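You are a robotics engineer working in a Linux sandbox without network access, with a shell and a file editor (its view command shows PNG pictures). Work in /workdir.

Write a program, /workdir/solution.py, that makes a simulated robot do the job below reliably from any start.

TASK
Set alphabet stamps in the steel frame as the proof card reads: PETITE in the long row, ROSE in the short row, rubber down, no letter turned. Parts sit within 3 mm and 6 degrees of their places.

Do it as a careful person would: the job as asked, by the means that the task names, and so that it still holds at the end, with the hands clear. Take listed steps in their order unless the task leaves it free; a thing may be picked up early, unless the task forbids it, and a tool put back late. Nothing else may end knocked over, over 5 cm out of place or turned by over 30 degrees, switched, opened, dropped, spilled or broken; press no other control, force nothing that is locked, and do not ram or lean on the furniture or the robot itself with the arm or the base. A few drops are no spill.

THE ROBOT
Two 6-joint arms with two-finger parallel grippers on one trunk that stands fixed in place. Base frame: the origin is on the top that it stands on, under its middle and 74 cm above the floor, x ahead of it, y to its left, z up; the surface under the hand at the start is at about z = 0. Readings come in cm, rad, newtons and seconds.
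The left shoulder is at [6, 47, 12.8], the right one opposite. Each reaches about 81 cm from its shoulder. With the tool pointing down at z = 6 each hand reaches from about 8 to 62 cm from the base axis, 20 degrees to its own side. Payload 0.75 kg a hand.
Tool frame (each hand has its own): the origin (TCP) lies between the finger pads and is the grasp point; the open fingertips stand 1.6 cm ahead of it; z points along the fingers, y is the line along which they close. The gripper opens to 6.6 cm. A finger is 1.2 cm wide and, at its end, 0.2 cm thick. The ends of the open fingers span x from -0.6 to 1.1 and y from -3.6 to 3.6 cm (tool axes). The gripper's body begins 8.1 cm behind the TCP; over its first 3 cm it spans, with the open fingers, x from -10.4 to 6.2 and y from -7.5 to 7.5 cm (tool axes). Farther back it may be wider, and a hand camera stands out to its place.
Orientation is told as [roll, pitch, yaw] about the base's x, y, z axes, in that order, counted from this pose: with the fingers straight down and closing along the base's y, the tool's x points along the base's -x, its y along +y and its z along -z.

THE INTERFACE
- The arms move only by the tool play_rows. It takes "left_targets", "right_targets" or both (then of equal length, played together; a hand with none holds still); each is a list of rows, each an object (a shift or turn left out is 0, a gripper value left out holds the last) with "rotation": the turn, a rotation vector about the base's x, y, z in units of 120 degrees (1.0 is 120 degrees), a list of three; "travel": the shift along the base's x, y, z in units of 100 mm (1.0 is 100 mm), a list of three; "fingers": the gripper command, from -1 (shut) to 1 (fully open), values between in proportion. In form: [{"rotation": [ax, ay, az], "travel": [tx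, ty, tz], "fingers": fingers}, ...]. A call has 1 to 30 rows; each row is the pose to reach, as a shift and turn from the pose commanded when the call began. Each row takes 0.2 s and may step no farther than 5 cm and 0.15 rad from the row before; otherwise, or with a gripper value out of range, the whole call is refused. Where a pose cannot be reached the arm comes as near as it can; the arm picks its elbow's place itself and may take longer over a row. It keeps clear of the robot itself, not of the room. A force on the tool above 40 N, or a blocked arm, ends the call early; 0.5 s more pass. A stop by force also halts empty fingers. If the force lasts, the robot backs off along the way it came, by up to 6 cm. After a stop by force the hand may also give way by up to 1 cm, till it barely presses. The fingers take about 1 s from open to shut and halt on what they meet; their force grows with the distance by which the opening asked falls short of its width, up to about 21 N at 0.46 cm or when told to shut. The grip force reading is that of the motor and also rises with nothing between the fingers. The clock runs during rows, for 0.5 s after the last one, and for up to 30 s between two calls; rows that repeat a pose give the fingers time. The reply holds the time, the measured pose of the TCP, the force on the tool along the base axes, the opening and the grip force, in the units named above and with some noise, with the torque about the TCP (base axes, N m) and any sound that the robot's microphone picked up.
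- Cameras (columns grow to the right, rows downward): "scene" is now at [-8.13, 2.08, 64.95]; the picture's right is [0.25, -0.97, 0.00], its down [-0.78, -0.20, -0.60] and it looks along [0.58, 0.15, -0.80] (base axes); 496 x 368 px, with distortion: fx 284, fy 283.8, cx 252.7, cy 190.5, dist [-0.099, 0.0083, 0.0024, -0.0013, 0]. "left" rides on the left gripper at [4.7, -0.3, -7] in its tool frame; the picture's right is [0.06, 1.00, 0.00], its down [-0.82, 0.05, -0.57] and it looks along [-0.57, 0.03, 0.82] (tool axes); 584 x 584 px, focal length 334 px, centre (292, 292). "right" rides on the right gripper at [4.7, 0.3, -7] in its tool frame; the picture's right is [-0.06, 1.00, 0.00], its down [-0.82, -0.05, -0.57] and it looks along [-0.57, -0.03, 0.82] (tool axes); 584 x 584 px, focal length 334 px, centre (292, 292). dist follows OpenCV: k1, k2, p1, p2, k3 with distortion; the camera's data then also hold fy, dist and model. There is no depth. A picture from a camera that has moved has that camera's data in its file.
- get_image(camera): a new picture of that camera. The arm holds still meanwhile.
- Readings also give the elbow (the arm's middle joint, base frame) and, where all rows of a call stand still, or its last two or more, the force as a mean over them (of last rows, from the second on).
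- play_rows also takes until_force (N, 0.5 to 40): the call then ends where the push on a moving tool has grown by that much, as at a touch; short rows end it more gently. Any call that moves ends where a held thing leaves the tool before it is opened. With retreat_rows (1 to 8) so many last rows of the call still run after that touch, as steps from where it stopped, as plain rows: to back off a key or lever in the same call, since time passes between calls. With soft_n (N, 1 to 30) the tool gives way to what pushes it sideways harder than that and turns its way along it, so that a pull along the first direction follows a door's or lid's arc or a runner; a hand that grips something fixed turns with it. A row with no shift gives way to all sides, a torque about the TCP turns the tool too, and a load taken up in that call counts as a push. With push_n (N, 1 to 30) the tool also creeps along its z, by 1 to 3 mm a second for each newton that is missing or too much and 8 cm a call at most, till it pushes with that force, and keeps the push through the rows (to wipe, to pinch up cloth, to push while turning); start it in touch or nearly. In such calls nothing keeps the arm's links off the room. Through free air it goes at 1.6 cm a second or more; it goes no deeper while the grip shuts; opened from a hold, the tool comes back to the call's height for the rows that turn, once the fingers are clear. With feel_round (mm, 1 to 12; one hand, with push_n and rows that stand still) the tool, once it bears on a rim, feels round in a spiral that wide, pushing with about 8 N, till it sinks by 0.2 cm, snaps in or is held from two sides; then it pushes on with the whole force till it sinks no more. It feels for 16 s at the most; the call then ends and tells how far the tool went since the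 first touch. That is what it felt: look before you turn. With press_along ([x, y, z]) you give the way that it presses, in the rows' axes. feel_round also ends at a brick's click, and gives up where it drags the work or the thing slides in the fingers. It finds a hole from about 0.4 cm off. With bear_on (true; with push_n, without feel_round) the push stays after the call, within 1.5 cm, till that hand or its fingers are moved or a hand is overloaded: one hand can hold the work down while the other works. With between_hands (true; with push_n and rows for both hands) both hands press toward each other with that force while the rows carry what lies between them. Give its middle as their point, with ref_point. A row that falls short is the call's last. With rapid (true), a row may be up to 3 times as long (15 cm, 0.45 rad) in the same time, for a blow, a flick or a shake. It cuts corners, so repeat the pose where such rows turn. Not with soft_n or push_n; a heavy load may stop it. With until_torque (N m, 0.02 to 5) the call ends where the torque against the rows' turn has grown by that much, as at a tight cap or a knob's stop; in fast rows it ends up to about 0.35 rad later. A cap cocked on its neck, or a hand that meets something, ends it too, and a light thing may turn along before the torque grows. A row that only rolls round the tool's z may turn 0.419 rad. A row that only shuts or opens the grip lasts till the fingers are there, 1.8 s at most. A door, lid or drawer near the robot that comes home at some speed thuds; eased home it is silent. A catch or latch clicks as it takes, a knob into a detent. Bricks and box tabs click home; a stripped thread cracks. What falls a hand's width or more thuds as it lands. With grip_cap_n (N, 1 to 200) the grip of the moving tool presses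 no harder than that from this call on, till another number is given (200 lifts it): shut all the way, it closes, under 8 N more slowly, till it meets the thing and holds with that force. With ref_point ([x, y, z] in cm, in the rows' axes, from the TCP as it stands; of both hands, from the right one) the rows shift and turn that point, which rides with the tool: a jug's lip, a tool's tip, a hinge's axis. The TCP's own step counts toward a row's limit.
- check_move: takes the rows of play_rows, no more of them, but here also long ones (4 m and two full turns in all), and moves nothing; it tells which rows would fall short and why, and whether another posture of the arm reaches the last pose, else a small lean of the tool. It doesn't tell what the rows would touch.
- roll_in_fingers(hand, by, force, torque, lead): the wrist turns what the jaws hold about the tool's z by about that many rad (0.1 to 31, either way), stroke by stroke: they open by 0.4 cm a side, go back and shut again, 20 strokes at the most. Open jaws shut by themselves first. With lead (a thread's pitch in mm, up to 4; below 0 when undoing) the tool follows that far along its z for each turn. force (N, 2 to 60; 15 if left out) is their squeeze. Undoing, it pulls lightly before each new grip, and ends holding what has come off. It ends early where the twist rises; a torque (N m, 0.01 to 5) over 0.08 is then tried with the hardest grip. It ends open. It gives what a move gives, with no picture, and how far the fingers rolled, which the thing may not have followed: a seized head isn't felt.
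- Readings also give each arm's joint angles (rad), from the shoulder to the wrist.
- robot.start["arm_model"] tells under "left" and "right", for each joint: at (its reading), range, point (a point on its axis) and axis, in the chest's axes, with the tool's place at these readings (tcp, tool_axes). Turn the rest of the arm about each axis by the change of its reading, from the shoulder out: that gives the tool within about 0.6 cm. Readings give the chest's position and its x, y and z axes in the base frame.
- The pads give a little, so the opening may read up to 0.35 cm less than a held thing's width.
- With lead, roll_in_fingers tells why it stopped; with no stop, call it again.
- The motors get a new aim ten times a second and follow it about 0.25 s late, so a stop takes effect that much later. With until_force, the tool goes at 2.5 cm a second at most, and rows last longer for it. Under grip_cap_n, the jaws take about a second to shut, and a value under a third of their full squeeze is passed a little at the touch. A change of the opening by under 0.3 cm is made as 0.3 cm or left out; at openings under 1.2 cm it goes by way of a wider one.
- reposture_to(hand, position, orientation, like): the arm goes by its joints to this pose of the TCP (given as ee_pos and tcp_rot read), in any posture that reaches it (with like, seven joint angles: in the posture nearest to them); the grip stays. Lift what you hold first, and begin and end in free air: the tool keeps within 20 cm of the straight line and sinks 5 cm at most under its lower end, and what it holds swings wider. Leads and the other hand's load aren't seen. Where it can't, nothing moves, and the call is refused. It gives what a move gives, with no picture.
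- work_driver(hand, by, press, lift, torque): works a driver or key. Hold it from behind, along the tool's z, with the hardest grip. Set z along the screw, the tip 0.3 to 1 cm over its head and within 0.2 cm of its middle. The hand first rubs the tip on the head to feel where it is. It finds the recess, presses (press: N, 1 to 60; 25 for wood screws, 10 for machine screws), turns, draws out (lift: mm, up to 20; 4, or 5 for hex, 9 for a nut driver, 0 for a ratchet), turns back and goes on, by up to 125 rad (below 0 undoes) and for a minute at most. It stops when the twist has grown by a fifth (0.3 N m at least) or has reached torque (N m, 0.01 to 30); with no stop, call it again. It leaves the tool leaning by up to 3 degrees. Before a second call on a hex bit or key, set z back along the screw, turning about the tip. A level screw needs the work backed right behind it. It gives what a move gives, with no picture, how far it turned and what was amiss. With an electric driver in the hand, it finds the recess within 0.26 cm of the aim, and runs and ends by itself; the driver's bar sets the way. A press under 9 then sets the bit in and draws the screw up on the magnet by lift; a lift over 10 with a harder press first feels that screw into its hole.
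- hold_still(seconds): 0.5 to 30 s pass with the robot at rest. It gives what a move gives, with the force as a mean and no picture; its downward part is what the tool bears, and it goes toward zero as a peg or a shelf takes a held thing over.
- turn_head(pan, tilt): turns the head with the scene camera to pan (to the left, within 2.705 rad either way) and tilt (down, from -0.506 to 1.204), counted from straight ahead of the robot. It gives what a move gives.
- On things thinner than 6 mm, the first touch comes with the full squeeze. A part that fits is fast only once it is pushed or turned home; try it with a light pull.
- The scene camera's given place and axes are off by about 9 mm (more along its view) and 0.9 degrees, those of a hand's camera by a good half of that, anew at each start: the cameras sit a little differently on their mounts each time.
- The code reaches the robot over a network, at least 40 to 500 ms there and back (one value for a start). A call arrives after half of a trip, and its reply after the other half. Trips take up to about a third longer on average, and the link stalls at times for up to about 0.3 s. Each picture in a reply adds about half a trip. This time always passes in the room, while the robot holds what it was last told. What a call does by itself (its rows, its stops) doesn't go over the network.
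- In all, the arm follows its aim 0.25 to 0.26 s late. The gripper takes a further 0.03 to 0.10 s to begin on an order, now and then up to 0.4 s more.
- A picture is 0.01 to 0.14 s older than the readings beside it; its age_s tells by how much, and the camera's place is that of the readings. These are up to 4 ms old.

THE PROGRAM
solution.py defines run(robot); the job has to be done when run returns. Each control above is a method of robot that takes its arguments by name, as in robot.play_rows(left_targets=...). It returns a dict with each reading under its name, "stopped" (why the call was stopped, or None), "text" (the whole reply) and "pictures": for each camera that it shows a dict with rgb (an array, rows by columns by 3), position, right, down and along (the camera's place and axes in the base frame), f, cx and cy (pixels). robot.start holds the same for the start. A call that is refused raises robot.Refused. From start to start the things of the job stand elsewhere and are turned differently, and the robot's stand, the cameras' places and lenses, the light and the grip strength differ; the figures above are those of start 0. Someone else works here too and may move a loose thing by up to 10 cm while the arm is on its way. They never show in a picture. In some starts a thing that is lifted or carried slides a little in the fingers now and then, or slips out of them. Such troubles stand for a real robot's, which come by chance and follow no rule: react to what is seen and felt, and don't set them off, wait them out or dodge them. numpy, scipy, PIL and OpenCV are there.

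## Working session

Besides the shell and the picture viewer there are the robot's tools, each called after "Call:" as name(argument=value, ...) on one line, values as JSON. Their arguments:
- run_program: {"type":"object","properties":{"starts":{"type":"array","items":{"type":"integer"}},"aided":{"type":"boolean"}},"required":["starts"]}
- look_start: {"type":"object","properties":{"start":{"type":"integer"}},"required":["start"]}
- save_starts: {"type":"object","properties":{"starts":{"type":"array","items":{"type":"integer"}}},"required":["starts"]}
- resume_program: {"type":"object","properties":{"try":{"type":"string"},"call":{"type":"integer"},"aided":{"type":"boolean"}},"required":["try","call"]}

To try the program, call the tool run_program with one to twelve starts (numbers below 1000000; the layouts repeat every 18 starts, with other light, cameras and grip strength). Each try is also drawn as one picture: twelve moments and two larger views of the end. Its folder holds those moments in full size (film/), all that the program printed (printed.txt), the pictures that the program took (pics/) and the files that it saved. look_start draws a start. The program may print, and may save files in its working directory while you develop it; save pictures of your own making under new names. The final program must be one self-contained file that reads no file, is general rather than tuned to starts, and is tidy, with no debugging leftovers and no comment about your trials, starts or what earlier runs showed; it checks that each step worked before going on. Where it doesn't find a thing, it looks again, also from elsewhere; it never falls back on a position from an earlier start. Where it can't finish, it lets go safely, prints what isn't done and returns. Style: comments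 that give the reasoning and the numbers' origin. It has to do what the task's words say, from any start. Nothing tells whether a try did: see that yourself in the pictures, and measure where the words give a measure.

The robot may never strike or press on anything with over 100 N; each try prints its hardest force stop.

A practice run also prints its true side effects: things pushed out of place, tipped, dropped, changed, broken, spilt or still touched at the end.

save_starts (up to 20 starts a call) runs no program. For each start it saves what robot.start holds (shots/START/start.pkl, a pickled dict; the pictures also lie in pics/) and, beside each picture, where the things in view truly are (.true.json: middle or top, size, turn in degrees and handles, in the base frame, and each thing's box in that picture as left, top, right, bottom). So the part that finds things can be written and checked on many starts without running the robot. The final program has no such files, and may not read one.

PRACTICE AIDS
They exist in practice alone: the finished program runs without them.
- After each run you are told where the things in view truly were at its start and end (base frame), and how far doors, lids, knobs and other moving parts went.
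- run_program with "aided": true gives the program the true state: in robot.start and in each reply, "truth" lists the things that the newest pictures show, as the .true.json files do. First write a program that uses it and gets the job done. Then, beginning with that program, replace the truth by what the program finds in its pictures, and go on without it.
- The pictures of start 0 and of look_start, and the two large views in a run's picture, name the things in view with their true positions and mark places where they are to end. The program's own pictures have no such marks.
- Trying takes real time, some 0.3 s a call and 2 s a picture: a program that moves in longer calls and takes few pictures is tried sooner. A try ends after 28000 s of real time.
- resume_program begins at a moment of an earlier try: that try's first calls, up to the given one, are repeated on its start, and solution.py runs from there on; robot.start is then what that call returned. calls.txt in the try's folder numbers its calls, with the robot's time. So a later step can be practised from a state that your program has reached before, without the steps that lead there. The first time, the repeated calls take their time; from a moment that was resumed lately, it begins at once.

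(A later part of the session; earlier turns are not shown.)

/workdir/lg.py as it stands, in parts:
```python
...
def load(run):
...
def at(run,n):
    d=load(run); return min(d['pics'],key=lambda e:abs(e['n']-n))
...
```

```bash
cd /workdir && cat src/90_survey.py; cat inj.py; cat build.py; cat dev.py
```

```text
# ---------------------------------------------------------------------------------------------
# Getting about and looking round
# ---------------------------------------------------------------------------------------------

class Surveyor:
    """Moves the arms through free air, and keeps the picture of the table up to date."""

    def __init__(self, robot):
        self.robot = robot
        self.arms = [Arm(robot, name) for name in SHOULDERS]
        self.bench = Bench()
        self.scene_error = np.eye(4)
        self.out = list(self.arms)  # the arms that are not parked

    def nearest_arms(self, point):
        return sorted(self.arms, key=lambda arm: np.linalg.norm(arm.shoulder[:2] - point[:2]))

    def route(self, arm, goal):
        """Up, across and down, no higher than it takes to clear everything by 1 cm."""
        start, points = arm.tool, moving_points(arm)
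        obstacles = self.bench.obstacles() if self.bench.stamps else None
        for height in (10, 12, 16, 20, 24) if obstacles else (24,):
            up, over = arm.raised(start, height), arm.raised(goal, height)
            if obstacles and all(obstacles.room(tool, points) > 1 for tool in arm.swing(up, over, 2.0)[:-2]):
                break
        return straight(start, up) + arm.swing(up, over) + straight(over, goal)

    def park(self, arm):
        """Straight ahead of its own shoulder, an arm is out of the other's way and the head's sight."""
        goal = shift(33, arm.shoulder[1], 24) @ TOOL_DOWN
        path = self.route(arm, goal)
        if arm.allows(path):
            arm.follow(path)
        else:
            arm.take_aim(max(0.0, 24 - arm.tool[2, 3]), arm.joints_for(goal))
        self.out.remove(arm)

    def make_way(self, arm):
        for other in [other for other in self.out if other is not arm]:
            self.park(other)

    def travel(self, arm, goals, gap=None):
        """Go to the first of these poses that the robot allows.  Returns whether there is one."""
        self.make_way(arm)
        for goal in goals:
            path = self.route(arm, goal)
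            if arm.allows(path, gap):
                self.out = [arm]
                arm.follow(path, gap)
                return True
        return False

    def vantages(self, arm, tool):
        """Poses above this one from which the camera sees what the fingers point at and all around it."""
        obstacles, target = self.bench.obstacles(), carry(tool, PINCH)
        for height, slant in product((14, 11, 18, 22, 26), (1.0, 0.5, 0.0)):  # 1: drawn back along the fingers
            pose = arm.raised(tool @ shift(z=slant * (height - tool[2, 3]) / tool[2, 2]), height)
            x, y, z = carry(inverse(pose @ arm.mount), target)
            if max(abs(x), abs(y)) < 0.6 * z and obstacles.room(pose, moving_points(arm)) > 1:
                yield pose

    def look_down(self, arm, target, distance, spin, sway=0.0):
        """A picture of the target, with the hand turned otherwise if need be; or None."""
        poses = (arm.viewing_pose(target, distance, spin + more, sway) for more in (0, 0.8, -0.8))
        return arm.picture() if self.travel(arm, poses, FULL_GAP) else None

    def scene(self):
        self.make_way(None)
        view = scene_view(self.robot.get_image(camera="scene")["pictures"]["scene"])
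        view.pose = view.pose @ self.scene_error
        return view

    def overview(self):
        """Find the large things.  True matches score at least 0.8, 0.55 and 0.45."""
        bench = self.bench
        for pan, tilt in ((0.15, 1.0), (0.45, 0.9), (-0.2, 0.9)):
            self.robot.turn_head(pan=pan, tilt=tilt)
            view = self.scene()
            poses, scores = zip(find_frame(view), find_card(view), find_board(view))
            if np.all(np.array(scores) > (0.6, 0.35, 0.3)):
                bench.card, bench.board = poses[1:]
                frame, known = poses[0], poses[0] if bench.frame is None else bench.frame
                if angle_between(frame, known) > np.pi / 2:  # a row of stamps can pass for the label
                    frame = frame @ turn_z(np.pi)
                unmoved = apart(frame, known) < 1.2 and angle_between(frame, known) < 0.08
                bench.move_frame(known if unmoved else frame)  # the hand cameras place it better
                bench.clutter = find_clutter(view, bench.board, bench.boxes() + robot_boxes())
                return
        raise Trouble("the frame, the card and the board are not all in sight")

    def align_scene(self):
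        """Correct the scene camera's pose by the things that the hand cameras have placed."""
        view = self.scene()
        models = [(self.bench.frame, frame_edges(view, self.bench.frame))]
        models += [(stamp.pose, stamp_edges(view, stamp.pose)) for stamp in self.bench.stamps]
        edges = joined([Edges(carry(pose, points), tangents @ pose[:3, :3].T, kinds)
                        for pose, (points, tangents, kinds) in models])
        guess = shift(*(find_frame(view)[0] - self.bench.frame)[:3, 3])
        fit = locate(view, guess, edges, [0.015] * 3 + [0.3, 0.3, 0.8], self.bench.frame[:3, 3], good=1.0)
        self.scene_error = self.scene_error @ inverse(view.pose) @ inverse(fit.pose) @ view.pose

    def table_places(self):
        """Where stamps may be: on the board, beside it, and between it and the robot."""
        bench = self.bench
        places = grid(spaced((8, WORK_X[1]), 3), spaced(WORK_Y, 3), STAMP_HALF[2]).reshape(-1, 3)
        along, across, _ = carry(inverse(bench.board), places).T
        fixed = robot_boxes() + bench.clutter + [Box(bench.card @ shift(y=4), np.array([11, 8, 13]))]
        free = Obstacles(fixed).distances(places).min(0) > 2
        return places[free & (np.abs(along) < BOARD_HALF[0] + 8) & (across < BOARD_HALF[1] + 3)]

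    def sweep(self, places, spin):
        """Yields an arm and its picture until each of these places has been in plain view."""
        while len(places):
            near = np.linalg.norm(places[:, None] - places, axis=2) < 11
            target = places[near[np.argmax(near[0] * near.sum(1))]].mean(0)
            arm = self.nearest_arms(target)[0]
            picture = self.look_down(arm, target, 29, spin)
            done = np.linalg.norm(places - target, axis=1) < 8
            if picture:
                yield arm, picture
                done |= in_plain_view(arm.view(picture, arm.gap), places)
            places = places[1:][~done[1:]]

    def look_round(self, places, spin):
        for arm, picture in self.sweep(places, spin):
            self.bench.update(arm.view(picture, arm.gap))

    def inspect(self, stamp):
        """Read a lying stamp's letter, looking down at its end from in front of it."""
        bench, choices = self.bench, []
        stamp.inspections += 1
        face, obstacles = carry(stamp.pose, [0, 0, STAMP_HALF[2]]), bench.obstacles([stamp])
        facing = np.arctan2(stamp.pose[1, 2], stamp.pose[0, 2])
        for slant, aside in product((0.8, 0.6), (0.0, -0.5, 0.5)):  # the line of sight, from the vertical
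            line = shift(*face) @ turn_z(facing + aside) @ turn_y(slant)
            if obstacles.distances(carry(line, np.outer(np.arange(2, 20), [0, 0, 1]))).min() < 0.7:
                continue
            for arm, distance, spin, offset in product(self.arms, (18, 22), np.arange(8) * np.pi / 4, (0.25, 0.6)):
                tool = line @ shift(z=distance) @ TOOL_DOWN @ turn_z(spin) @ turn_y(offset) @ shift(*-arm.mount[:3, 3])
                if tool[2, 2] < -0.7 and tool[2, 3] > 6 and arm.reaches(tool):
                    detail = np.sin(slant) * np.cos(aside) / distance
                    choices.append((tool[2, 2] - 20 * detail, arm, tool))
        for _, arm, tool in sorted(choices, key=lambda choice: choice[0])[10 * (stamp.inspections - 1):]:
            if obstacles.room(tool, gripper_points(FULL_GAP)) > 1.2 and self.travel(arm, [tool], FULL_GAP):
                bench.update(arm.look())
                return

    def sight_frame(self, view, pivot):
        """Place the frame as this view shows it.  If it has been moved far, find it anew."""
        bench = self.bench
        for spread in ([0.01] * 3 + [0.25] * 3, [0.01, 0.01, 0.04, 0.8, 0.8, 0.2]):
            fit = locate(view, bench.frame, frame_edges(view, bench.frame), spread, pivot, bench.boxes())
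            if fit.share > 0.65:
                bench.move_frame(fit.pose)
                return
        self.overview()
        raise Trouble("the frame was not where it had been")

    def study_frame(self, arm, calibration):
        """Pictures of the frame from four postures give an arm its first calibration."""
        middle = carry(self.bench.frame, [0, 0, RIM_Z])
        pictures, used = [], []
        for distance, spin, sway in ((29, 1.6, 0.3), (27, 0.5, 0.0), (22, -0.5, 0.0), (29, -1.6, -0.3)):
            pictures += filter(None, [self.look_down(arm, middle, distance, spin, sway)])
        if len(pictures) < 2 or not arm.calibrate_mount(pictures):
            return []
        for picture in pictures:
            view, guess = arm.view(picture, FULL_GAP), calibration.marks[0]
            tool = view.pose @ inverse(arm.mount)
            fit = locate(view, guess, frame_edges(view, guess), [0.05] * 3 + [1.0] * 3, tool[:3, 3], tries=8)
            if fit.share > 0.7:
                calibration.add_sighting(arm, picture, view, 0, fit)
                calibration.solve()
                arm.balance_white(view, fit.pose)
                used.append((arm, picture))
        return used

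    def calibrate(self):
        """Calibrate both arms on the frame and the upright stamps, and map the table."""
        bench, calibration, taken = self.bench, Calibration(self.arms), []
        calibration.add_mark(bench.frame, BOARD_Z)
        for arm in self.nearest_arms(bench.frame[:3, 3]):
            used = self.study_frame(arm, calibration)
            if len(used) < 2:
                self.overview()
                calibration.marks[0] = bench.frame
                used = self.study_frame(arm, calibration)
            if len(used) < 2:
                raise Trouble(f"the {arm.name} camera does not find the frame")
            taken += used
        bench.board = shift(*(calibration.marks[0] - bench.frame)[:2, 3]) @ bench.board
        places = self.table_places()
        for arm, picture in taken:
            places = places[~in_plain_view(arm.view(picture, FULL_GAP), places, card_boxes(bench.card))]
        taken += self.sweep(places[::-1] if self.out[0].name == "left" else places, 0.0)
        for arm, picture in taken:
            view = arm.view(picture, FULL_GAP)
            for _, fit, _ in upright_stamps(view, bench.surface_at):
                marks = [k for k, mark in enumerate(calibration.marks) if k and apart(mark, fit.pose) < 2]
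                if not marks:
                    ground = bench.level_ground(*fit.pose[:2, 3], 2.5)
                    marks = [calibration.add_mark(fit.pose, None if ground is None else ground + STAMP_HALF[2])]
                if angle_between(calibration.marks[marks[0]], fit.pose) < 0.3:
                    calibration.add_sighting(arm, picture, view, marks[0], fit)
            calibration.solve()
        bench.frame = calibration.marks[0]
        for arm, picture in taken:
            bench.update(arm.view(picture, FULL_GAP))
        self.align_scene()
        self.overview()


# fault injection for practice only: open the fingers in mid-carry; shift beliefs as if a thing had been moved
_follow=Arm.follow
def _rng():
    if 'rng' not in _S: _S['rng']=np.random.default_rng(int(abs(sum(_S['spy'].start['left_ee_pos']))*1000)+SEED); _S['drops']=0
    return _S['rng']
def follow(self,path,gap=None,**o):
    r=_rng()
    if self.grip is not None and self.gap>1.5 and len(path)>3 and _S['drops']<DROPS and r.random()<P_DROP*len(path)/10:
        k=int(r.integers(2,len(path))); _follow(self,path[:k],gap,**o); _S['drops']+=1
        say('INJECT drop',_S['job'].held.letter,(self.tool@self.grip)[:3,3]); self.set_gap(2.7); self.set_gap(0.0); self.aim=None
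        raise Trouble('injected drop')
    return _follow(self,path,gap,**o)
Arm.follow=follow
_fetch=Typesetter.fetch
def fetch(self):
    r=_rng(); b=self.bench
    if r.random()<P_MOVE and b.open_pockets():
        for s in [s for s in b.loose_stamps() if s.letter==b.open_pockets()[0].letter][:1]:
            for _ in range(20):
                a=r.uniform(0,6.3); p=nudged(s.pose,[0,0,r.uniform(-.6,.6),*(r.uniform(1,10)*np.array([np.cos(a),np.sin(a)])),0])
                if b.obstacles([s]).distances(p[None,:3,3]+[0,0,1.5]).min()>1.7 and b.surface_at(*p[:2,3])==b.surface_at(*s.pose[:2,3]):
                    say('INJECT move',_st(s),p[:2,3]); s.pose=p; break
    return _fetch(self)
Typesetter.fetch=fetch
SEED,DROPS,P_DROP,P_MOVE=0,4,0.09,0.25
import glob,sys
s=''.join(open(f).read() for f in sorted(glob.glob('/workdir/src/*.py'))).rstrip()+'\n'
open('/workdir/sol.py','w').write(s)
if len(sys.argv)>1:
    for f in sys.argv[1:]:
        if f!='final': s+='\n\n'+open(f).read()
    open('/workdir/solution.py','w').write(s)
import pickle, time, sys, traceback
np.set_printoptions(precision=2,suppress=True,linewidth=200)
LOG=dict(pics=[],moves=[],truth=[],ev=[])
_out=open('log.txt','w'); _S={}
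def say(*a): print(_S['spy'].n,*a,file=_out,flush=True)
class Spy:
    def __init__(s,r): s._r=r; s.start=r.start; s.Refused=r.Refused; s.n=0; s.last=r.start; LOG['truth'].append(r.start.get('truth',[])); _S['spy']=s
    def __getattr__(s,k):
        def f(**kw):
            rep=getattr(s._r,k)(**kw); s.n+=1
            if k=='get_image':
                c=kw['camera']; fr=sys._getframe(1); names=[]
                while fr and len(names)<12: names.append(fr.f_code.co_name); fr=fr.f_back
                j=_S['job']; b=j.bench; a=next((a for a in j.arms if a.name==c),None)
                LOG['pics'].append(dict(n=s.n,h=c,cam={a:b for a,b in rep['pictures'][c].items() if a!='rgb'},gap=s.last.get(c+'_finger_gap'),by=[n for n in names if n!='w'],truth=rep.get('truth'),
                    arm=a and dict(mount=a.mount,errors=a.errors,gains=a.gains,grip=a.grip),held=j.held and j.held.letter,
                    bench=dict(frame=b.frame,card=b.card,board=b.board,clutter=[tuple(x) for x in b.clutter],stamps=[(x.letter,x.pose,x.detail) for x in b.stamps])))
            elif k=='check_move':
                if 'short' in rep['text']: say('  CHECK',rep['text'][:400].replace('\n',' | '))
            elif 'clock' in rep:
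                s.last=rep
                if rep['stopped']: say('STOPPED',rep['stopped'])
                for line in rep['text'].split('\n'):
                    if 'sound' in line or 'thud' in line or 'short' in line: say('TEXT',line[:200])
            return rep
        return f
def _wrap(cls,name,pre=None,post=None):
    o=getattr(cls,name)
    def w(self,*a,**k):
        st=pre(self,*a,**k) if pre else None
        r=o(self,*a,**k)
        if post: post(self,r,st,*a,**k)
        return r
    setattr(cls,name,w)
def _st(s): return '%s(%.1f,%.1f,%.1f|%d|%d)'%(s.letter,*s.pose[:3,3],np.degrees(yaw_of(s.pose)),np.degrees(np.arccos(np.clip(s.pose[2,2],-1,1))))
def _fpost(self,r,q0,path,gap=None,**o):
    c=np.array([q0]+[self.joints_for(t) for t in path])
    LOG['moves'].append(dict(n=self.robot.n,h=self.name,want=c[-1],d=c[-2]-c[-3],got=self.joints,aim=backward(shift(*-self.shoulder)@self.aim),force=self.robot.last[self.name+'_force'],rows=len(path)))
_wrap(Arm,'follow',lambda s,*a,**k:s.joints,_fpost)
_wrap(Typesetter,'__init__',lambda s,r:_S.update(job=s))
_wrap(Typesetter,'calibrate',None,lambda s,r,st:say('MAP',' '.join(_st(x) for x in s.bench.stamps),s.bench.frame[:2,3]))
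_wrap(Typesetter,'pick',lambda s,x,h:say('PICK',_st(x),h.arm.name,'gap %.1f'%h.gap,'pitch %.0f lean %.0f'%(np.degrees(np.arccos(np.clip(-h.grip[2,2],-1,1))),np.degrees(np.arccos(np.clip(-(x.pose@inverse(h.grip))[2,2],-1,1))))))
def _gp(s,r,g,arm):
    d=step_between(g,arm.grip); say('  grip',np.degrees(d[:3]),d[3:]*10,arm.gap,*([s.held.letter,'odds %.0f'%s.held.right_way] if s.held.letter in REVERSIBLE else []))
_wrap(Typesetter,'study_grip',lambda s,a:a.grip,_gp)
_wrap(Typesetter,'set_down',lambda s,a,p:say('SETDOWN',p[:3,3],'lean %.0f'%np.degrees(np.arccos(min(1,-(p@inverse(a.grip))[2,2])))))
def _ins(s,a,p):
    _S['in']=inverse(s.bench.frame)@p; say('INSERT',s.held.letter,a.name,_S['in'][:2,3],'turn %.0f'%np.degrees(yaw_of(_S['in'])),'cam %+.0f'%(_S['in']@inverse(a.grip))[0,0])
_wrap(Typesetter,'insert',_ins)
def _mf(b,r,st,f):
    fr=sys._getframe(2)
    if fr.f_code.co_name=='foot':
        a=fr.f_locals['arm']; m=step_between(np.eye(4),shift(z=2.3)@inverse(f@_S['in'])@a.tool@a.grip@shift(z=-2.3)); fit=fr.f_locals['fit']
        say('    foot',m[3:]*10,'rot',np.degrees(m[:3]).round(1),'sh %.2f n %d'%(fit.share,fit.count),'F',_S['spy'].last[a.name+'_force'])
    elif st is not None and apart(st,f)>0.3: say('FRAME moved',step_between(st,f))
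_wrap(Bench,'move_frame',lambda b,f:b.frame,_mf)
def _up(b,r,st,v):
    gone=[t for x,t in st.items() if x not in b.stamps]; new=[_st(x) for x in b.stamps if x not in st]
    if (gone or new) and sys._getframe(2).f_code.co_name!='calibrate': say('  UPDATE gone',gone,'new',new)
_wrap(Bench,'update',lambda b,v:{x:_st(x) for x in b.stamps},_up)
def _rel(s,a,p):
    m=step_between(p,a.tool@a.grip); say('  release',np.degrees(m[:3]).round(1),m[3:]*10); return s.held
_wrap(Typesetter,'release',_rel,lambda s,r,x,a,p:say('  left',_st(x),'off',step_between(p,x.pose)[3:]*10,'LOOSE' if x in s.bench.loose_stamps() else 'set'))
_wrap(Typesetter,'inspect',lambda s,x:say('INSPECT',_st(x)),lambda s,r,st,x:say('  read',_st(x),round(x.detail,1)))
for _n in ('search_near','search_table','proofread','overview'): _wrap(Typesetter,_n,lambda s,*a,_n=_n:say(_n.upper(),*a))
_step=Typesetter.step
def step(self):
    try: return _step(self)
    except Exception as e:
        say('TROUBLE',type(e).__name__,e,[f.name for f in traceback.extract_tb(e.__traceback__) if f.name not in('w','step')]); raise
Typesetter.step=step
_run=run
def run(robot):
    t=time.process_time()
    try: _run(Spy(robot))
    finally:
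        pickle.dump(LOG,open('log.pkl','wb')); say('cpu',round(time.process_time()-t),'clock',_S['spy'].last['clock'])
```

```bash
cd /workdir && cat ev.sh; cat sh.py; cat lg.py; ls runs/019_start49 | head; grep -n -v "foot\|grip \[" runs/019_start49/log.txt | sed -n '1,400p' | cut -c1-170 | awk 'NR>=25 && NR<=130'
```

```text
#!/bin/bash
# events of a run, repeated lines folded
for r in "$@"; do echo "== $r"; grep -v '^[0-9]*   ' runs/$r/log.txt | grep -v MAP | cut -c1-${W:-170} | awk '{k=$0; sub(/^[0-9]+ /,"",k); c[k]++; if(c[k]<=2) print}' ; done
# usage: sh.py cols scale run:n,n ...   pictures with the believed stamps drawn in
import sys,lg,cv2,sol
ims=[]
for a in sys.argv[3:]:
    run,ns=a.split(':'); d=lg.load(run)
    for n in ns.split(','):
        for e in ([min(d['pics'],key=lambda e:abs(e['n']-int(n)))] if n.isdigit() else [e for e in d['pics'] if n in e['by']]):
            arm,b,v=lg.state(e); im=cv2.imread(e['file'])
            if arm:
                for s in b.stamps: lg.draw(im,v,s.pose,sol.STAMP_HALF)
                if arm.grip is not None: lg.draw(im,v,arm.tool@arm.grip,sol.STAMP_HALF,(0,0,255))
            cv2.putText(im,run+' %d'%e['n'],(5,im.shape[0]-8),0,0.6,(0,255,255),1); ims.append(im)
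lg.mont(ims,int(sys.argv[1]),sc=float(sys.argv[2]))
import pickle,glob,cv2,numpy as np,json
def load(run):
    d=pickle.load(open(f'runs/{run}/log.pkl','rb'))
    files=sorted([f for f in glob.glob(f'runs/{run}/pics/*.png') if '/000_' not in f],key=lambda f:int(f.split('/')[-1].split('_')[0]))
    assert len(files)==len(d['pics']),(len(files),len(d['pics']))
    for e,f in zip(d['pics'],files): e['file']=f
    T={}
    for e in d['pics']:
        for t in e['truth'] or []:
            if 'size' in t: T[(t['name'],round(t['centre'][0]),round(t['centre'][1]))]=t
    d['things']=list(T.values())
    return d
def pic(e): return dict(e['cam'],rgb=cv2.imread(e['file'])[:,:,::-1].copy())
def state(e):
    import sol
    b=sol.Bench(); B=e['bench']; b.frame,b.card,b.board=B['frame'],B['card'],B['board']; b.clutter=[sol.Box(*x) for x in B['clutter']]; b.stamps=[sol.Stamp(*x) for x in B['stamps']]
    if e['h']=='scene': return None,b,sol.scene_view(pic(e))
    a=sol.ArmModel(e['h']); A=e['arm']; a.mount,a.gains,a.grip=A['mount'],A['gains'],A['grip']; a.set_errors(A['errors'])
    v=a.view(pic(e),e['gap']); a.tool=v.pose@sol.inverse(a.mount)
    return a,b,v
def at(run,n):
    d=load(run); return min(d['pics'],key=lambda e:abs(e['n']-n))
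def draw(im,v,pose,half,col=(0,255,255),s=1):
    import sol,itertools
    C=np.array(list(itertools.product((-1,1),repeat=3))); P=sol.carry(pose,C*half)
    if v.local(P)[:,2].min()<1: return
    p=(v.project(P)+.5)*s-.5
    for i in range(8):
        for j in range(i):
            if np.abs(C[i]-C[j]).sum()==2: cv2.line(im,tuple((p[i]*16).astype(int).tolist()),tuple((p[j]*16).astype(int).tolist()),col,1,cv2.LINE_AA,4)
def mont(ims,cols,out='v/a.png',sc=1):
    H=max(i.shape[0] for i in ims);W=max(i.shape[1] for i in ims)
    ims=[cv2.copyMakeBorder(i,0,H-i.shape[0],0,W-i.shape[1],0) for i in ims]
    while len(ims)%cols: ims.append(np.zeros_like(ims[0]))
    cv2.imwrite(out,cv2.resize(np.vstack([np.hstack(ims[i:i+cols]) for i in range(0,len(ims),cols)]),None,fx=sc,fy=sc,interpolation=cv2.INTER_AREA))
calls.txt
film
film.png
log.pkl
log.txt
pics
printed.txt
solution.py
29:179   left P(16.0,20.0,1.1|36|91) off [-0.07  0.44  0.34] LOOSE
30:183 PICK P(16.0,20.0,1.1|36|91) left gap 3.4 pitch 50 lean 41
32:193 TROUBLE Trouble the arm may not go there ['deliver']
35:198 TROUBLE Trouble the planned place no longer fits ['deliver']
38:204 SETDOWN [16.  20.   2.3] lean 47
39:205 INJECT drop P [15.89 19.24  8.62]
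40:207 TROUBLE Trouble injected drop ['deliver', 'set_down', 'follow']
41:210 TROUBLE Trouble the P has gone missing ['deliver', 'study_grip', 'lose']
42:210 SEARCH_NEAR [15.62 18.88 13.9 ]
43:214   UPDATE gone [] new ['None(19.5,14.9,1.1|-177|89)']
44:223 INSPECT None(19.4,14.9,1.1|-174|89)
45:227   read P(19.4,15.0,1.1|2|89) 16.7
46:232 PICK E(46.8,-24.9,3.2|80|0) right gap 3.4 pitch 28 lean 28
48:245 INJECT drop E [29.78  2.96 11.01]
49:247 TROUBLE Trouble injected drop ['deliver', 'approach', 'travel', 'follow']
50:250 TROUBLE Trouble the E has gone missing ['deliver', 'study_grip', 'lose']
51:250 SEARCH_NEAR [29.13  3.58 16.36]
52:261   UPDATE gone [] new ['None(27.4,0.5,2.5|33|86)']
53:261 INSPECT None(27.4,0.5,2.5|33|86)
54:264   UPDATE gone ['None(27.4,0.5,2.5|33|86)'] new []
55:264   read None(27.4,0.5,2.5|33|86) 10.8
56:269 PICK E(38.3,-15.0,3.1|97|0) right gap 3.4 pitch 28 lean 28
59:283 INSERT E right [-3.9  3.5] turn -0 cam +1
76:316 TROUBLE Trouble the stamp does not go in ['deliver', 'insert']
79:322 SETDOWN [12.  -6.   2.3] lean 28
80:325   release [0.  0.2 0.2] [-1.08  0.38 -0.38]
81:330   left E(11.8,-6.0,2.3|45|0) off [-1.67  0.09  0.22] LOOSE
82:336 PICK E(11.8,-6.0,2.3|45|0) left gap 3.4 pitch 0 lean 0
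85:349 INSERT E left [-3.9  3.5] turn -0 cam +1
90:358   release [-0.1 -0.2 -0.1] [ 0.31 -0.23 -0.99]
91:363   left E(25.1,8.1,3.7|-3|0) off [0. 0. 0.] set
92:366 PICK T(45.0,32.3,2.9|57|0) left gap 3.4 pitch 0 lean 0
95:379 INSERT T left [-1.3  3.5] turn -0 cam +1
100:388   release [-0.2 -0.3  0.1] [ 0.14 -1.    0.97]
101:393   left T(27.7,7.9,3.7|-3|0) off [0. 0. 0.] set
102:399 PICK I(43.8,-9.0,2.8|-115|0) right gap 3.4 pitch 15 lean 15
105:414 SETDOWN [12.  -6.   2.3] lean 15
106:417   release [ 0.2 -0.1  0. ] [0.33 1.22 0.52]
107:422   left I(12.1,-5.9,2.4|22|0) off [0.54 0.55 1.29] LOOSE
108:428 PICK I(12.1,-5.9,2.4|22|0) left gap 3.4 pitch 0 lean 0
111:443 INSERT I left [1.3 3.5] turn -0 cam +1
116:452   release [-0.1 -0.1 -0.1] [-0.36 -1.36  0.73]
117:457   left I(30.3,7.8,3.7|-3|0) off [-0.  0.  0.] set
118:461 PICK T(31.4,41.6,2.9|7|0) left gap 3.4 pitch 0 lean 0
121:474 INSERT T left [3.9 3.5] turn -0 cam -1
126:483   release [-0.2 -0.2 -0.1] [-0.   -1.12 -0.63]
127:488   left T(32.8,7.6,3.7|-3|0) off [-0.  0.  0.] set
128:491 PICK E(31.1,-12.1,3.0|-90|0) left gap 3.4 pitch 28 lean 28
131:508 INSERT E left [6.5 3.5] turn -0 cam -1
138:521   release [-0.5  0.3 -0.2] [-0.96 -1.2   0.18]
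139:526   left E(35.4,7.4,3.7|-3|0) off [-0.  0.  0.] set
140:530 PICK R(14.3,31.2,2.0|28|2) left gap 3.4 pitch 0 lean 3
143:543   UPDATE gone [] new ['None(27.1,1.0,2.5|-51|88)']
144:543 TROUBLE Trouble the planned place no longer fits ['deliver']
146:545 TROUBLE Trouble the arm may not go there ['deliver']
149:550 SETDOWN [12.  -6.   2.3] lean 1
150:553   release [-0.4 -0.   0. ] [ 0.04 -1.72  1.9 ]
151:558   left R(12.1,-6.0,2.2|22|0) off [ 0.77 -0.16 -0.54] LOOSE
152:558 INSPECT None(27.1,1.0,2.5|-51|88)
153:562   UPDATE gone ['None(27.1,1.0,2.5|-51|88)'] new []
154:562   read None(27.1,1.0,2.5|-51|88) 17.9
155:566 PICK R(12.1,-6.0,2.2|22|0) left gap 3.4 pitch 0 lean 0
158:581   UPDATE gone [] new ['None(27.1,0.9,2.5|-50|86)']
159:581 TROUBLE Trouble the planned place no longer fits ['deliver']
162:586 SETDOWN [12.  -6.   2.3] lean 1
163:589   release [-0.6 -0.1 -0. ] [ 0.57 -0.91  1.91]
164:594   left R(12.0,-6.1,2.3|22|0) off [ 0.31 -0.8  -0.31] LOOSE
165:594 INSPECT None(27.1,0.9,2.5|-50|86)
166:598   UPDATE gone ['None(27.1,0.9,2.5|-50|86)'] new []
167:598   read None(27.1,0.9,2.5|-50|86) 18.2
168:602 PICK R(12.0,-6.1,2.3|22|0) left gap 3.4 pitch 0 lean 0
171:617   UPDATE gone [] new ['None(27.0,0.9,2.5|-51|85)']
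172:617 TROUBLE Trouble the planned place no longer fits ['deliver']
175:622 SETDOWN [12.  -6.   2.3] lean 2
176:625   release [-0.5 -0.1 -0.1] [ 0.82 -1.76  2.09]
177:630   left R(12.1,-6.1,2.3|22|0) off [ 0.64 -0.61 -0.11] LOOSE
178:630 INSPECT None(27.0,0.9,2.5|-51|85)
179:634   UPDATE gone ['None(27.0,0.9,2.5|-51|85)'] new []
180:634   read None(27.0,0.9,2.5|-51|85) 18.2
181:634 INJECT move P(19.4,15.0,1.1|2|89) [18.   18.84]
182:638 PICK R(12.1,-6.1,2.3|22|0) left gap 3.4 pitch 0 lean 1
185:655   UPDATE gone [] new ['None(27.0,0.9,2.5|-51|86)']
186:655 TROUBLE Trouble the planned place no longer fits ['deliver']
189:660 SETDOWN [12.  -6.   2.3] lean 1
190:663   release [-0.3  0.  -0. ] [-0.04 -1.28  0.81]
191:668   left R(12.0,-6.0,2.3|22|0) off [ 0.41  0.04 -0.25] LOOSE
192:668 INSPECT None(27.0,0.9,2.5|-51|86)
193:672   UPDATE gone ['None(27.0,0.9,2.5|-51|86)'] new []
194:672   read None(27.0,0.9,2.5|-51|86) 18.3
195:678 PICK O(25.0,-26.0,3.2|7|0) right gap 3.4 pitch 0 lean 0
198:691 INSERT O right [-1.3 -2.3] turn -0 cam +1
208:710 INSERT O right [-1.3 -2.3] turn -0 cam +1
222:738 INSERT O right [-1.3 -2.3] turn 0 cam +1
227:748 INSERT O right [-1.3 -2.3] turn 0 cam +1
234:762 INSERT O right [-1.3 -2.3] turn 0 cam +1
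238:772   release [0. 0. 0.] [0. 0. 0.]
239:777   UPDATE gone ['O(11.7,6.3,3.2|179|3)'] new ['None(16.4,6.6,1.1|91|89)']
240:777 TROUBLE Trouble the O has gone missing ['put_aside', 'release', 'lose']
241:777 SEARCH_NEAR [11.73  6.28  3.16]
242:792   UPDATE gone ['P(18.0,18.8,1.1|3|89)'] new ['None(19.5,14.9,1.1|2|89)']
243:792 INSPECT None(16.4,6.6,1.1|91|90)
244:795   read None(16.4,6.5,1.1|91|90) 17.1
245:795 INSPECT None(16.4,6.5,1.1|91|90)
246:798   read None(16.3,6.6,1.1|91|90) 16.8
247:798 INSPECT None(19.5,14.9,1.1|2|89)
248:803   read P(19.4,15.0,1.0|2|89) 16.7
```

```bash
cd /workdir && export OMP_NUM_THREADS=1 OPENBLAS_NUM_THREADS=1 && python3 build.py && python3 sh.py 3 0.8 019_start49:261,264,543,562,795,1025
```

```text
(no output)
```

View /workdir/v/a.png

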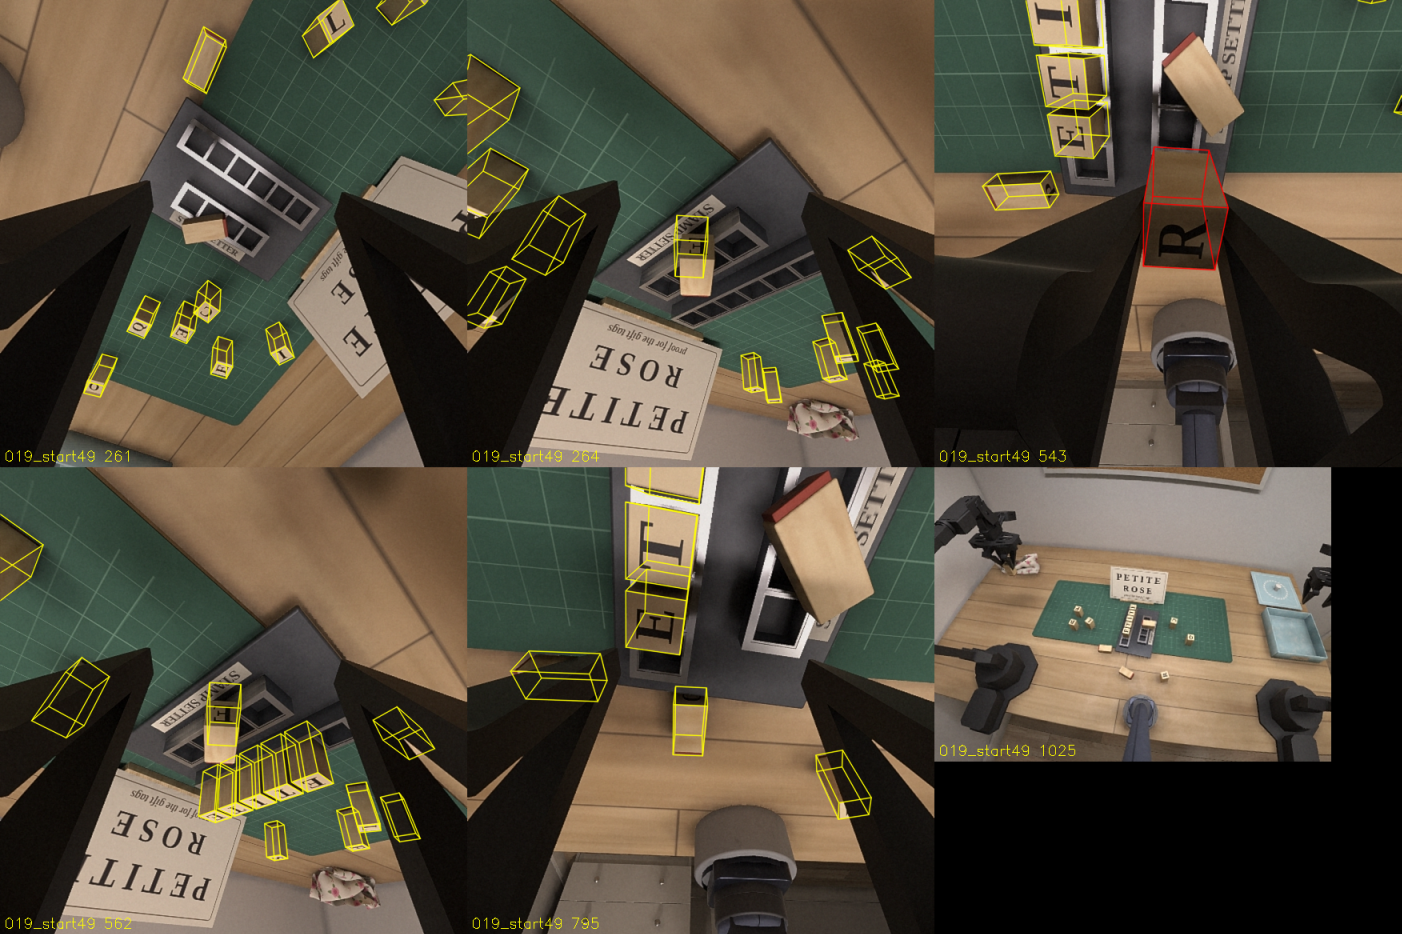

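```bash
cd /workdir && export OMP_NUM_THREADS=1 OPENBLAS_NUM_THREADS=1 && python3 -c "
import lg
e=lg.at('019_start49',795)
for t in e['truth'][:30]: print(t)
" | cut -c1-330 | head -14; grep -n -v "foot\|grip \[" runs/019_start49/log.txt | cut -c1-150 | awk 'NR>130' | grep -i "PICK\|TROUBLE\|SETDOWN\|STOPPED" | head -70
```

```text
{'name': 'steel stamp frame', 'centre': [28.5, 4.5, 1.8], 'size': [20.0, 12.8, 2.4], 'yaw': -4.0, 'tilt': 0, 'foot_top_z': [0.6, 3.0]}
{'name': 'letter p stamp', 'centre': [19.1, 14.9, 1.1], 'size': [2.2, 2.2, 4.6], 'yaw': 3.0, 'tilt': 90, 'foot_top_z': [0.0, 2.2]}
{'name': 'letter e stamp', 'centre': [27.6, 2.2, 4.1], 'size': [2.2, 2.2, 4.6], 'yaw': -49.0, 'tilt': 90, 'foot_top_z': [3.0, 5.2]}
{'name': 'letter t stamp', 'centre': [27.5, 8.0, 3.7], 'size': [2.2, 2.2, 4.6], 'yaw': -5.0, 'tilt': 0, 'foot_top_z': [1.4, 6.0]}
{'name': 'letter i stamp', 'centre': [30.1, 7.9, 3.7], 'size': [2.2, 2.2, 4.6], 'yaw': -5.0, 'tilt': 0, 'foot_top_z': [1.4, 6.0]}
{'name': 'letter t stamp', 'centre': [32.6, 7.7, 3.7], 'size': [2.2, 2.2, 4.6], 'yaw': -4.0, 'tilt': 0, 'foot_top_z': [1.4, 6.0]}
{'name': 'letter e stamp', 'centre': [35.3, 7.5, 3.7], 'size': [2.2, 2.2, 4.6], 'yaw': -3.0, 'tilt': 0, 'foot_top_z': [1.4, 6.0]}
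{'name': 'letter r stamp', 'centre': [11.8, -6.0, 2.3], 'size': [2.2, 2.2, 4.6], 'yaw': 22.0, 'tilt': 0, 'foot_top_z': [0.0, 4.6]}
{'name': 'letter o stamp', 'centre': [16.2, 6.5, 1.1], 'size': [2.2, 2.2, 4.6], 'yaw': -179.0, 'tilt': 90, 'foot_top_z': [0.0, 2.2]}
{'name': 'letter s stamp', 'centre': [42.7, 25.2, 2.9], 'size': [2.2, 2.2, 4.6], 'yaw': 78.0, 'tilt': 0, 'foot_top_z': [0.6, 5.2]}
{'name': 'letter e stamp', 'centre': [24.9, 8.3, 3.7], 'size': [2.2, 2.2, 4.6], 'yaw': -5.0, 'tilt': 0, 'foot_top_z': [1.4, 6.0]}
{'name': 'green craft board', 'centre': [35.0, 7.1, 0.3], 'size': [74.0, 29.0, 0.6], 'yaw': -90.0, 'tilt': 0, 'foot_top_z': [0.0, 0.6]}
{'name': 'letter c stamp', 'centre': [32.0, -7.9, 2.9], 'size': [2.2, 2.2, 4.6], 'yaw': 170.0, 'tilt': 0, 'foot_top_z': [0.6, 5.2]}
{'name': 'letter l stamp', 'centre': [27.5, 22.3, 2.9], 'size': [2.2, 2.2, 4.6], 'yaw': 65.0, 'tilt': 0, 'foot_top_z': [0.6, 5.2]}
249:807 PICK None(16.3,6.6,1.1|91|90) left gap 3.4 pitch 90 lean 1
252:820 SETDOWN [12.   6.   1.1] lean 1
255:832 PICK None(12.0,6.0,1.1|157|90) left gap 3.4 pitch 50 lean 40
258:845 SETDOWN [12.   6.   1.1] lean 35
261:856 PICK None(12.0,6.2,1.1|156|90) left gap 3.4 pitch 50 lean 40
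264:869 SETDOWN [12.   6.   1.1] lean 35
267:880 PICK S(43.0,25.1,2.9|78|0) left gap 3.4 pitch 0 lean 0
271:893 TROUBLE Trouble the planned place no longer fits ['deliver']
274:898 SETDOWN [14.  24.   2.3] lean 1
281:912 PICK S(14.0,24.0,2.3|0|1) left gap 3.4 pitch 0 lean 1
297:950 TROUBLE Trouble the stamp does not go in ['deliver', 'insert']
301:956 SETDOWN [16.  20.   2.3] lean 0
306:971 PICK S(16.0,20.0,2.1|0|0) left gap 3.4 pitch 0 lean 0
328:1025 TROUBLE Trouble the frame was not where it had been ['deliver', 'sight_frame']
332:1036 TROUBLE Trouble the frame was not where it had been ['deliver', 'sight_frame']
336:1047 TROUBLE Trouble the frame was not where it had been ['deliver', 'sight_frame']
339:1058 PICK S(31.7,38.2,3.1|178|0) left gap 3.4 pitch 0 lean 0
343:1077 TROUBLE Trouble the frame was not where it had been ['deliver', 'sight_frame']
347:1088 TROUBLE Trouble the frame was not where it had been ['deliver', 'sight_frame']
351:1099 TROUBLE Trouble the frame was not where it had been ['deliver', 'sight_frame']
379:1159 PICK None(12.0,6.2,1.1|155|88) left gap 3.4 pitch 50 lean 38
383:1173 SETDOWN [12.   6.   2.3] lean 49
388:1188 PICK None(12.0,6.0,2.3|-22|0) left gap 3.4 pitch 0 lean 0
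389:1189 TROUBLE Trouble the planned grasp no longer fits ['fetch', 'fetch', 'pick', 'look_before_reaching']
390:1192 PICK P(19.3,15.0,1.1|4|92) left gap 3.4 pitch 90 lean 3
393:1205 SETDOWN [14.  16.   1.1] lean 5
397:1218 PICK P(16.7,19.5,1.1|-31|89) left gap 3.4 pitch 50 lean 40
399:1219 TROUBLE Trouble the P has gone missing ['fetch', 'fetch', 'pick', 'look_before_reaching', 'lose']
411:1249 PICK P(14.0,15.9,1.1|0|90) left gap 3.4 pitch 50 lean 40
414:1262 SETDOWN [12.  16.   1.1] lean 33
417:1273 PICK P(12.2,16.1,1.1|89|90) left gap 3.4 pitch 50 lean 41
420:1287 SETDOWN [12.  16.   2.3] lean 48
423:1298 PICK R(12.1,-5.9,2.3|20|0) left gap 3.4 pitch 0 lean 0
443:1352 PICK O(12.0,6.1,2.2|67|0) left gap 3.4 pitch 0 lean 1
454:1382 PICK P(12.0,16.0,2.3|-90|0) left gap 3.4 pitch 0 lean 0
```

```bash
cd /workdir && export OMP_NUM_THREADS=1 OPENBLAS_NUM_THREADS=1 && python3 -c "
import lg
d=lg.load('019_start49')
last=None
for e in d['pics']:
    for t in e['truth'] or []:
        if 'size' in t and t['name'].endswith('L') or 'stamp_L' in t['name'] or 'L ' in t['name']:
            k=(round(t['centre'][0]),round(t['centre'][1]))
            if k!=last: print(e['n'],t['name'],t['centre'],e['by'][:5]); last=k
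"; grep -v "foot\|grip \[" runs/019_start49/log.txt | cut -c1-150 | sed -n '5,26p'
```

```text
83 PICK P(46.5,27.3,3.1|0|0) left gap 3.4 pitch 0 lean 0
97 INJECT drop P [31.63 12.4  11.39]
99 TROUBLE Trouble injected drop ['deliver', 'approach', 'travel', 'follow']
102 TROUBLE Trouble the P has gone missing ['deliver', 'study_grip', 'lose']
102 SEARCH_NEAR [31.81 12.57 16.85]
105   UPDATE gone [] new ['None(25.2,13.2,1.7|-102|84)']
114 INSPECT None(25.2,13.2,1.7|-102|85)
117   read P(25.2,13.2,1.8|115|90) 16.9
121 PICK P(25.2,13.2,1.8|115|90) left gap 3.4 pitch 50 lean 40
133 INJECT drop P [16.53 17.26 12.25]
134 TEXT heard: thud
135 TROUBLE Trouble injected drop ['deliver', 'approach', 'travel', 'follow']
138 TROUBLE Trouble the P has gone missing ['deliver', 'study_grip', 'lose']
138 SEARCH_NEAR [16.7  18.24 17.33]
141   UPDATE gone [] new ['None(24.6,20.2,1.7|91|87)']
150 INSPECT None(24.6,20.1,1.7|91|90)
154   read P(24.5,20.1,1.7|111|90) 16.9
157 PICK P(24.5,20.1,1.7|111|90) left gap 3.4 pitch 110 lean 20
171 SETDOWN [16.  20.   1.1] lean 23
174   release [-0.  -0.1 -0.2] [0.51 0.26 0.6 ]
179   left P(16.0,20.0,1.1|36|91) off [-0.07  0.44  0.34] LOOSE
183 PICK P(16.0,20.0,1.1|36|91) left gap 3.4 pitch 50 lean 41
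```

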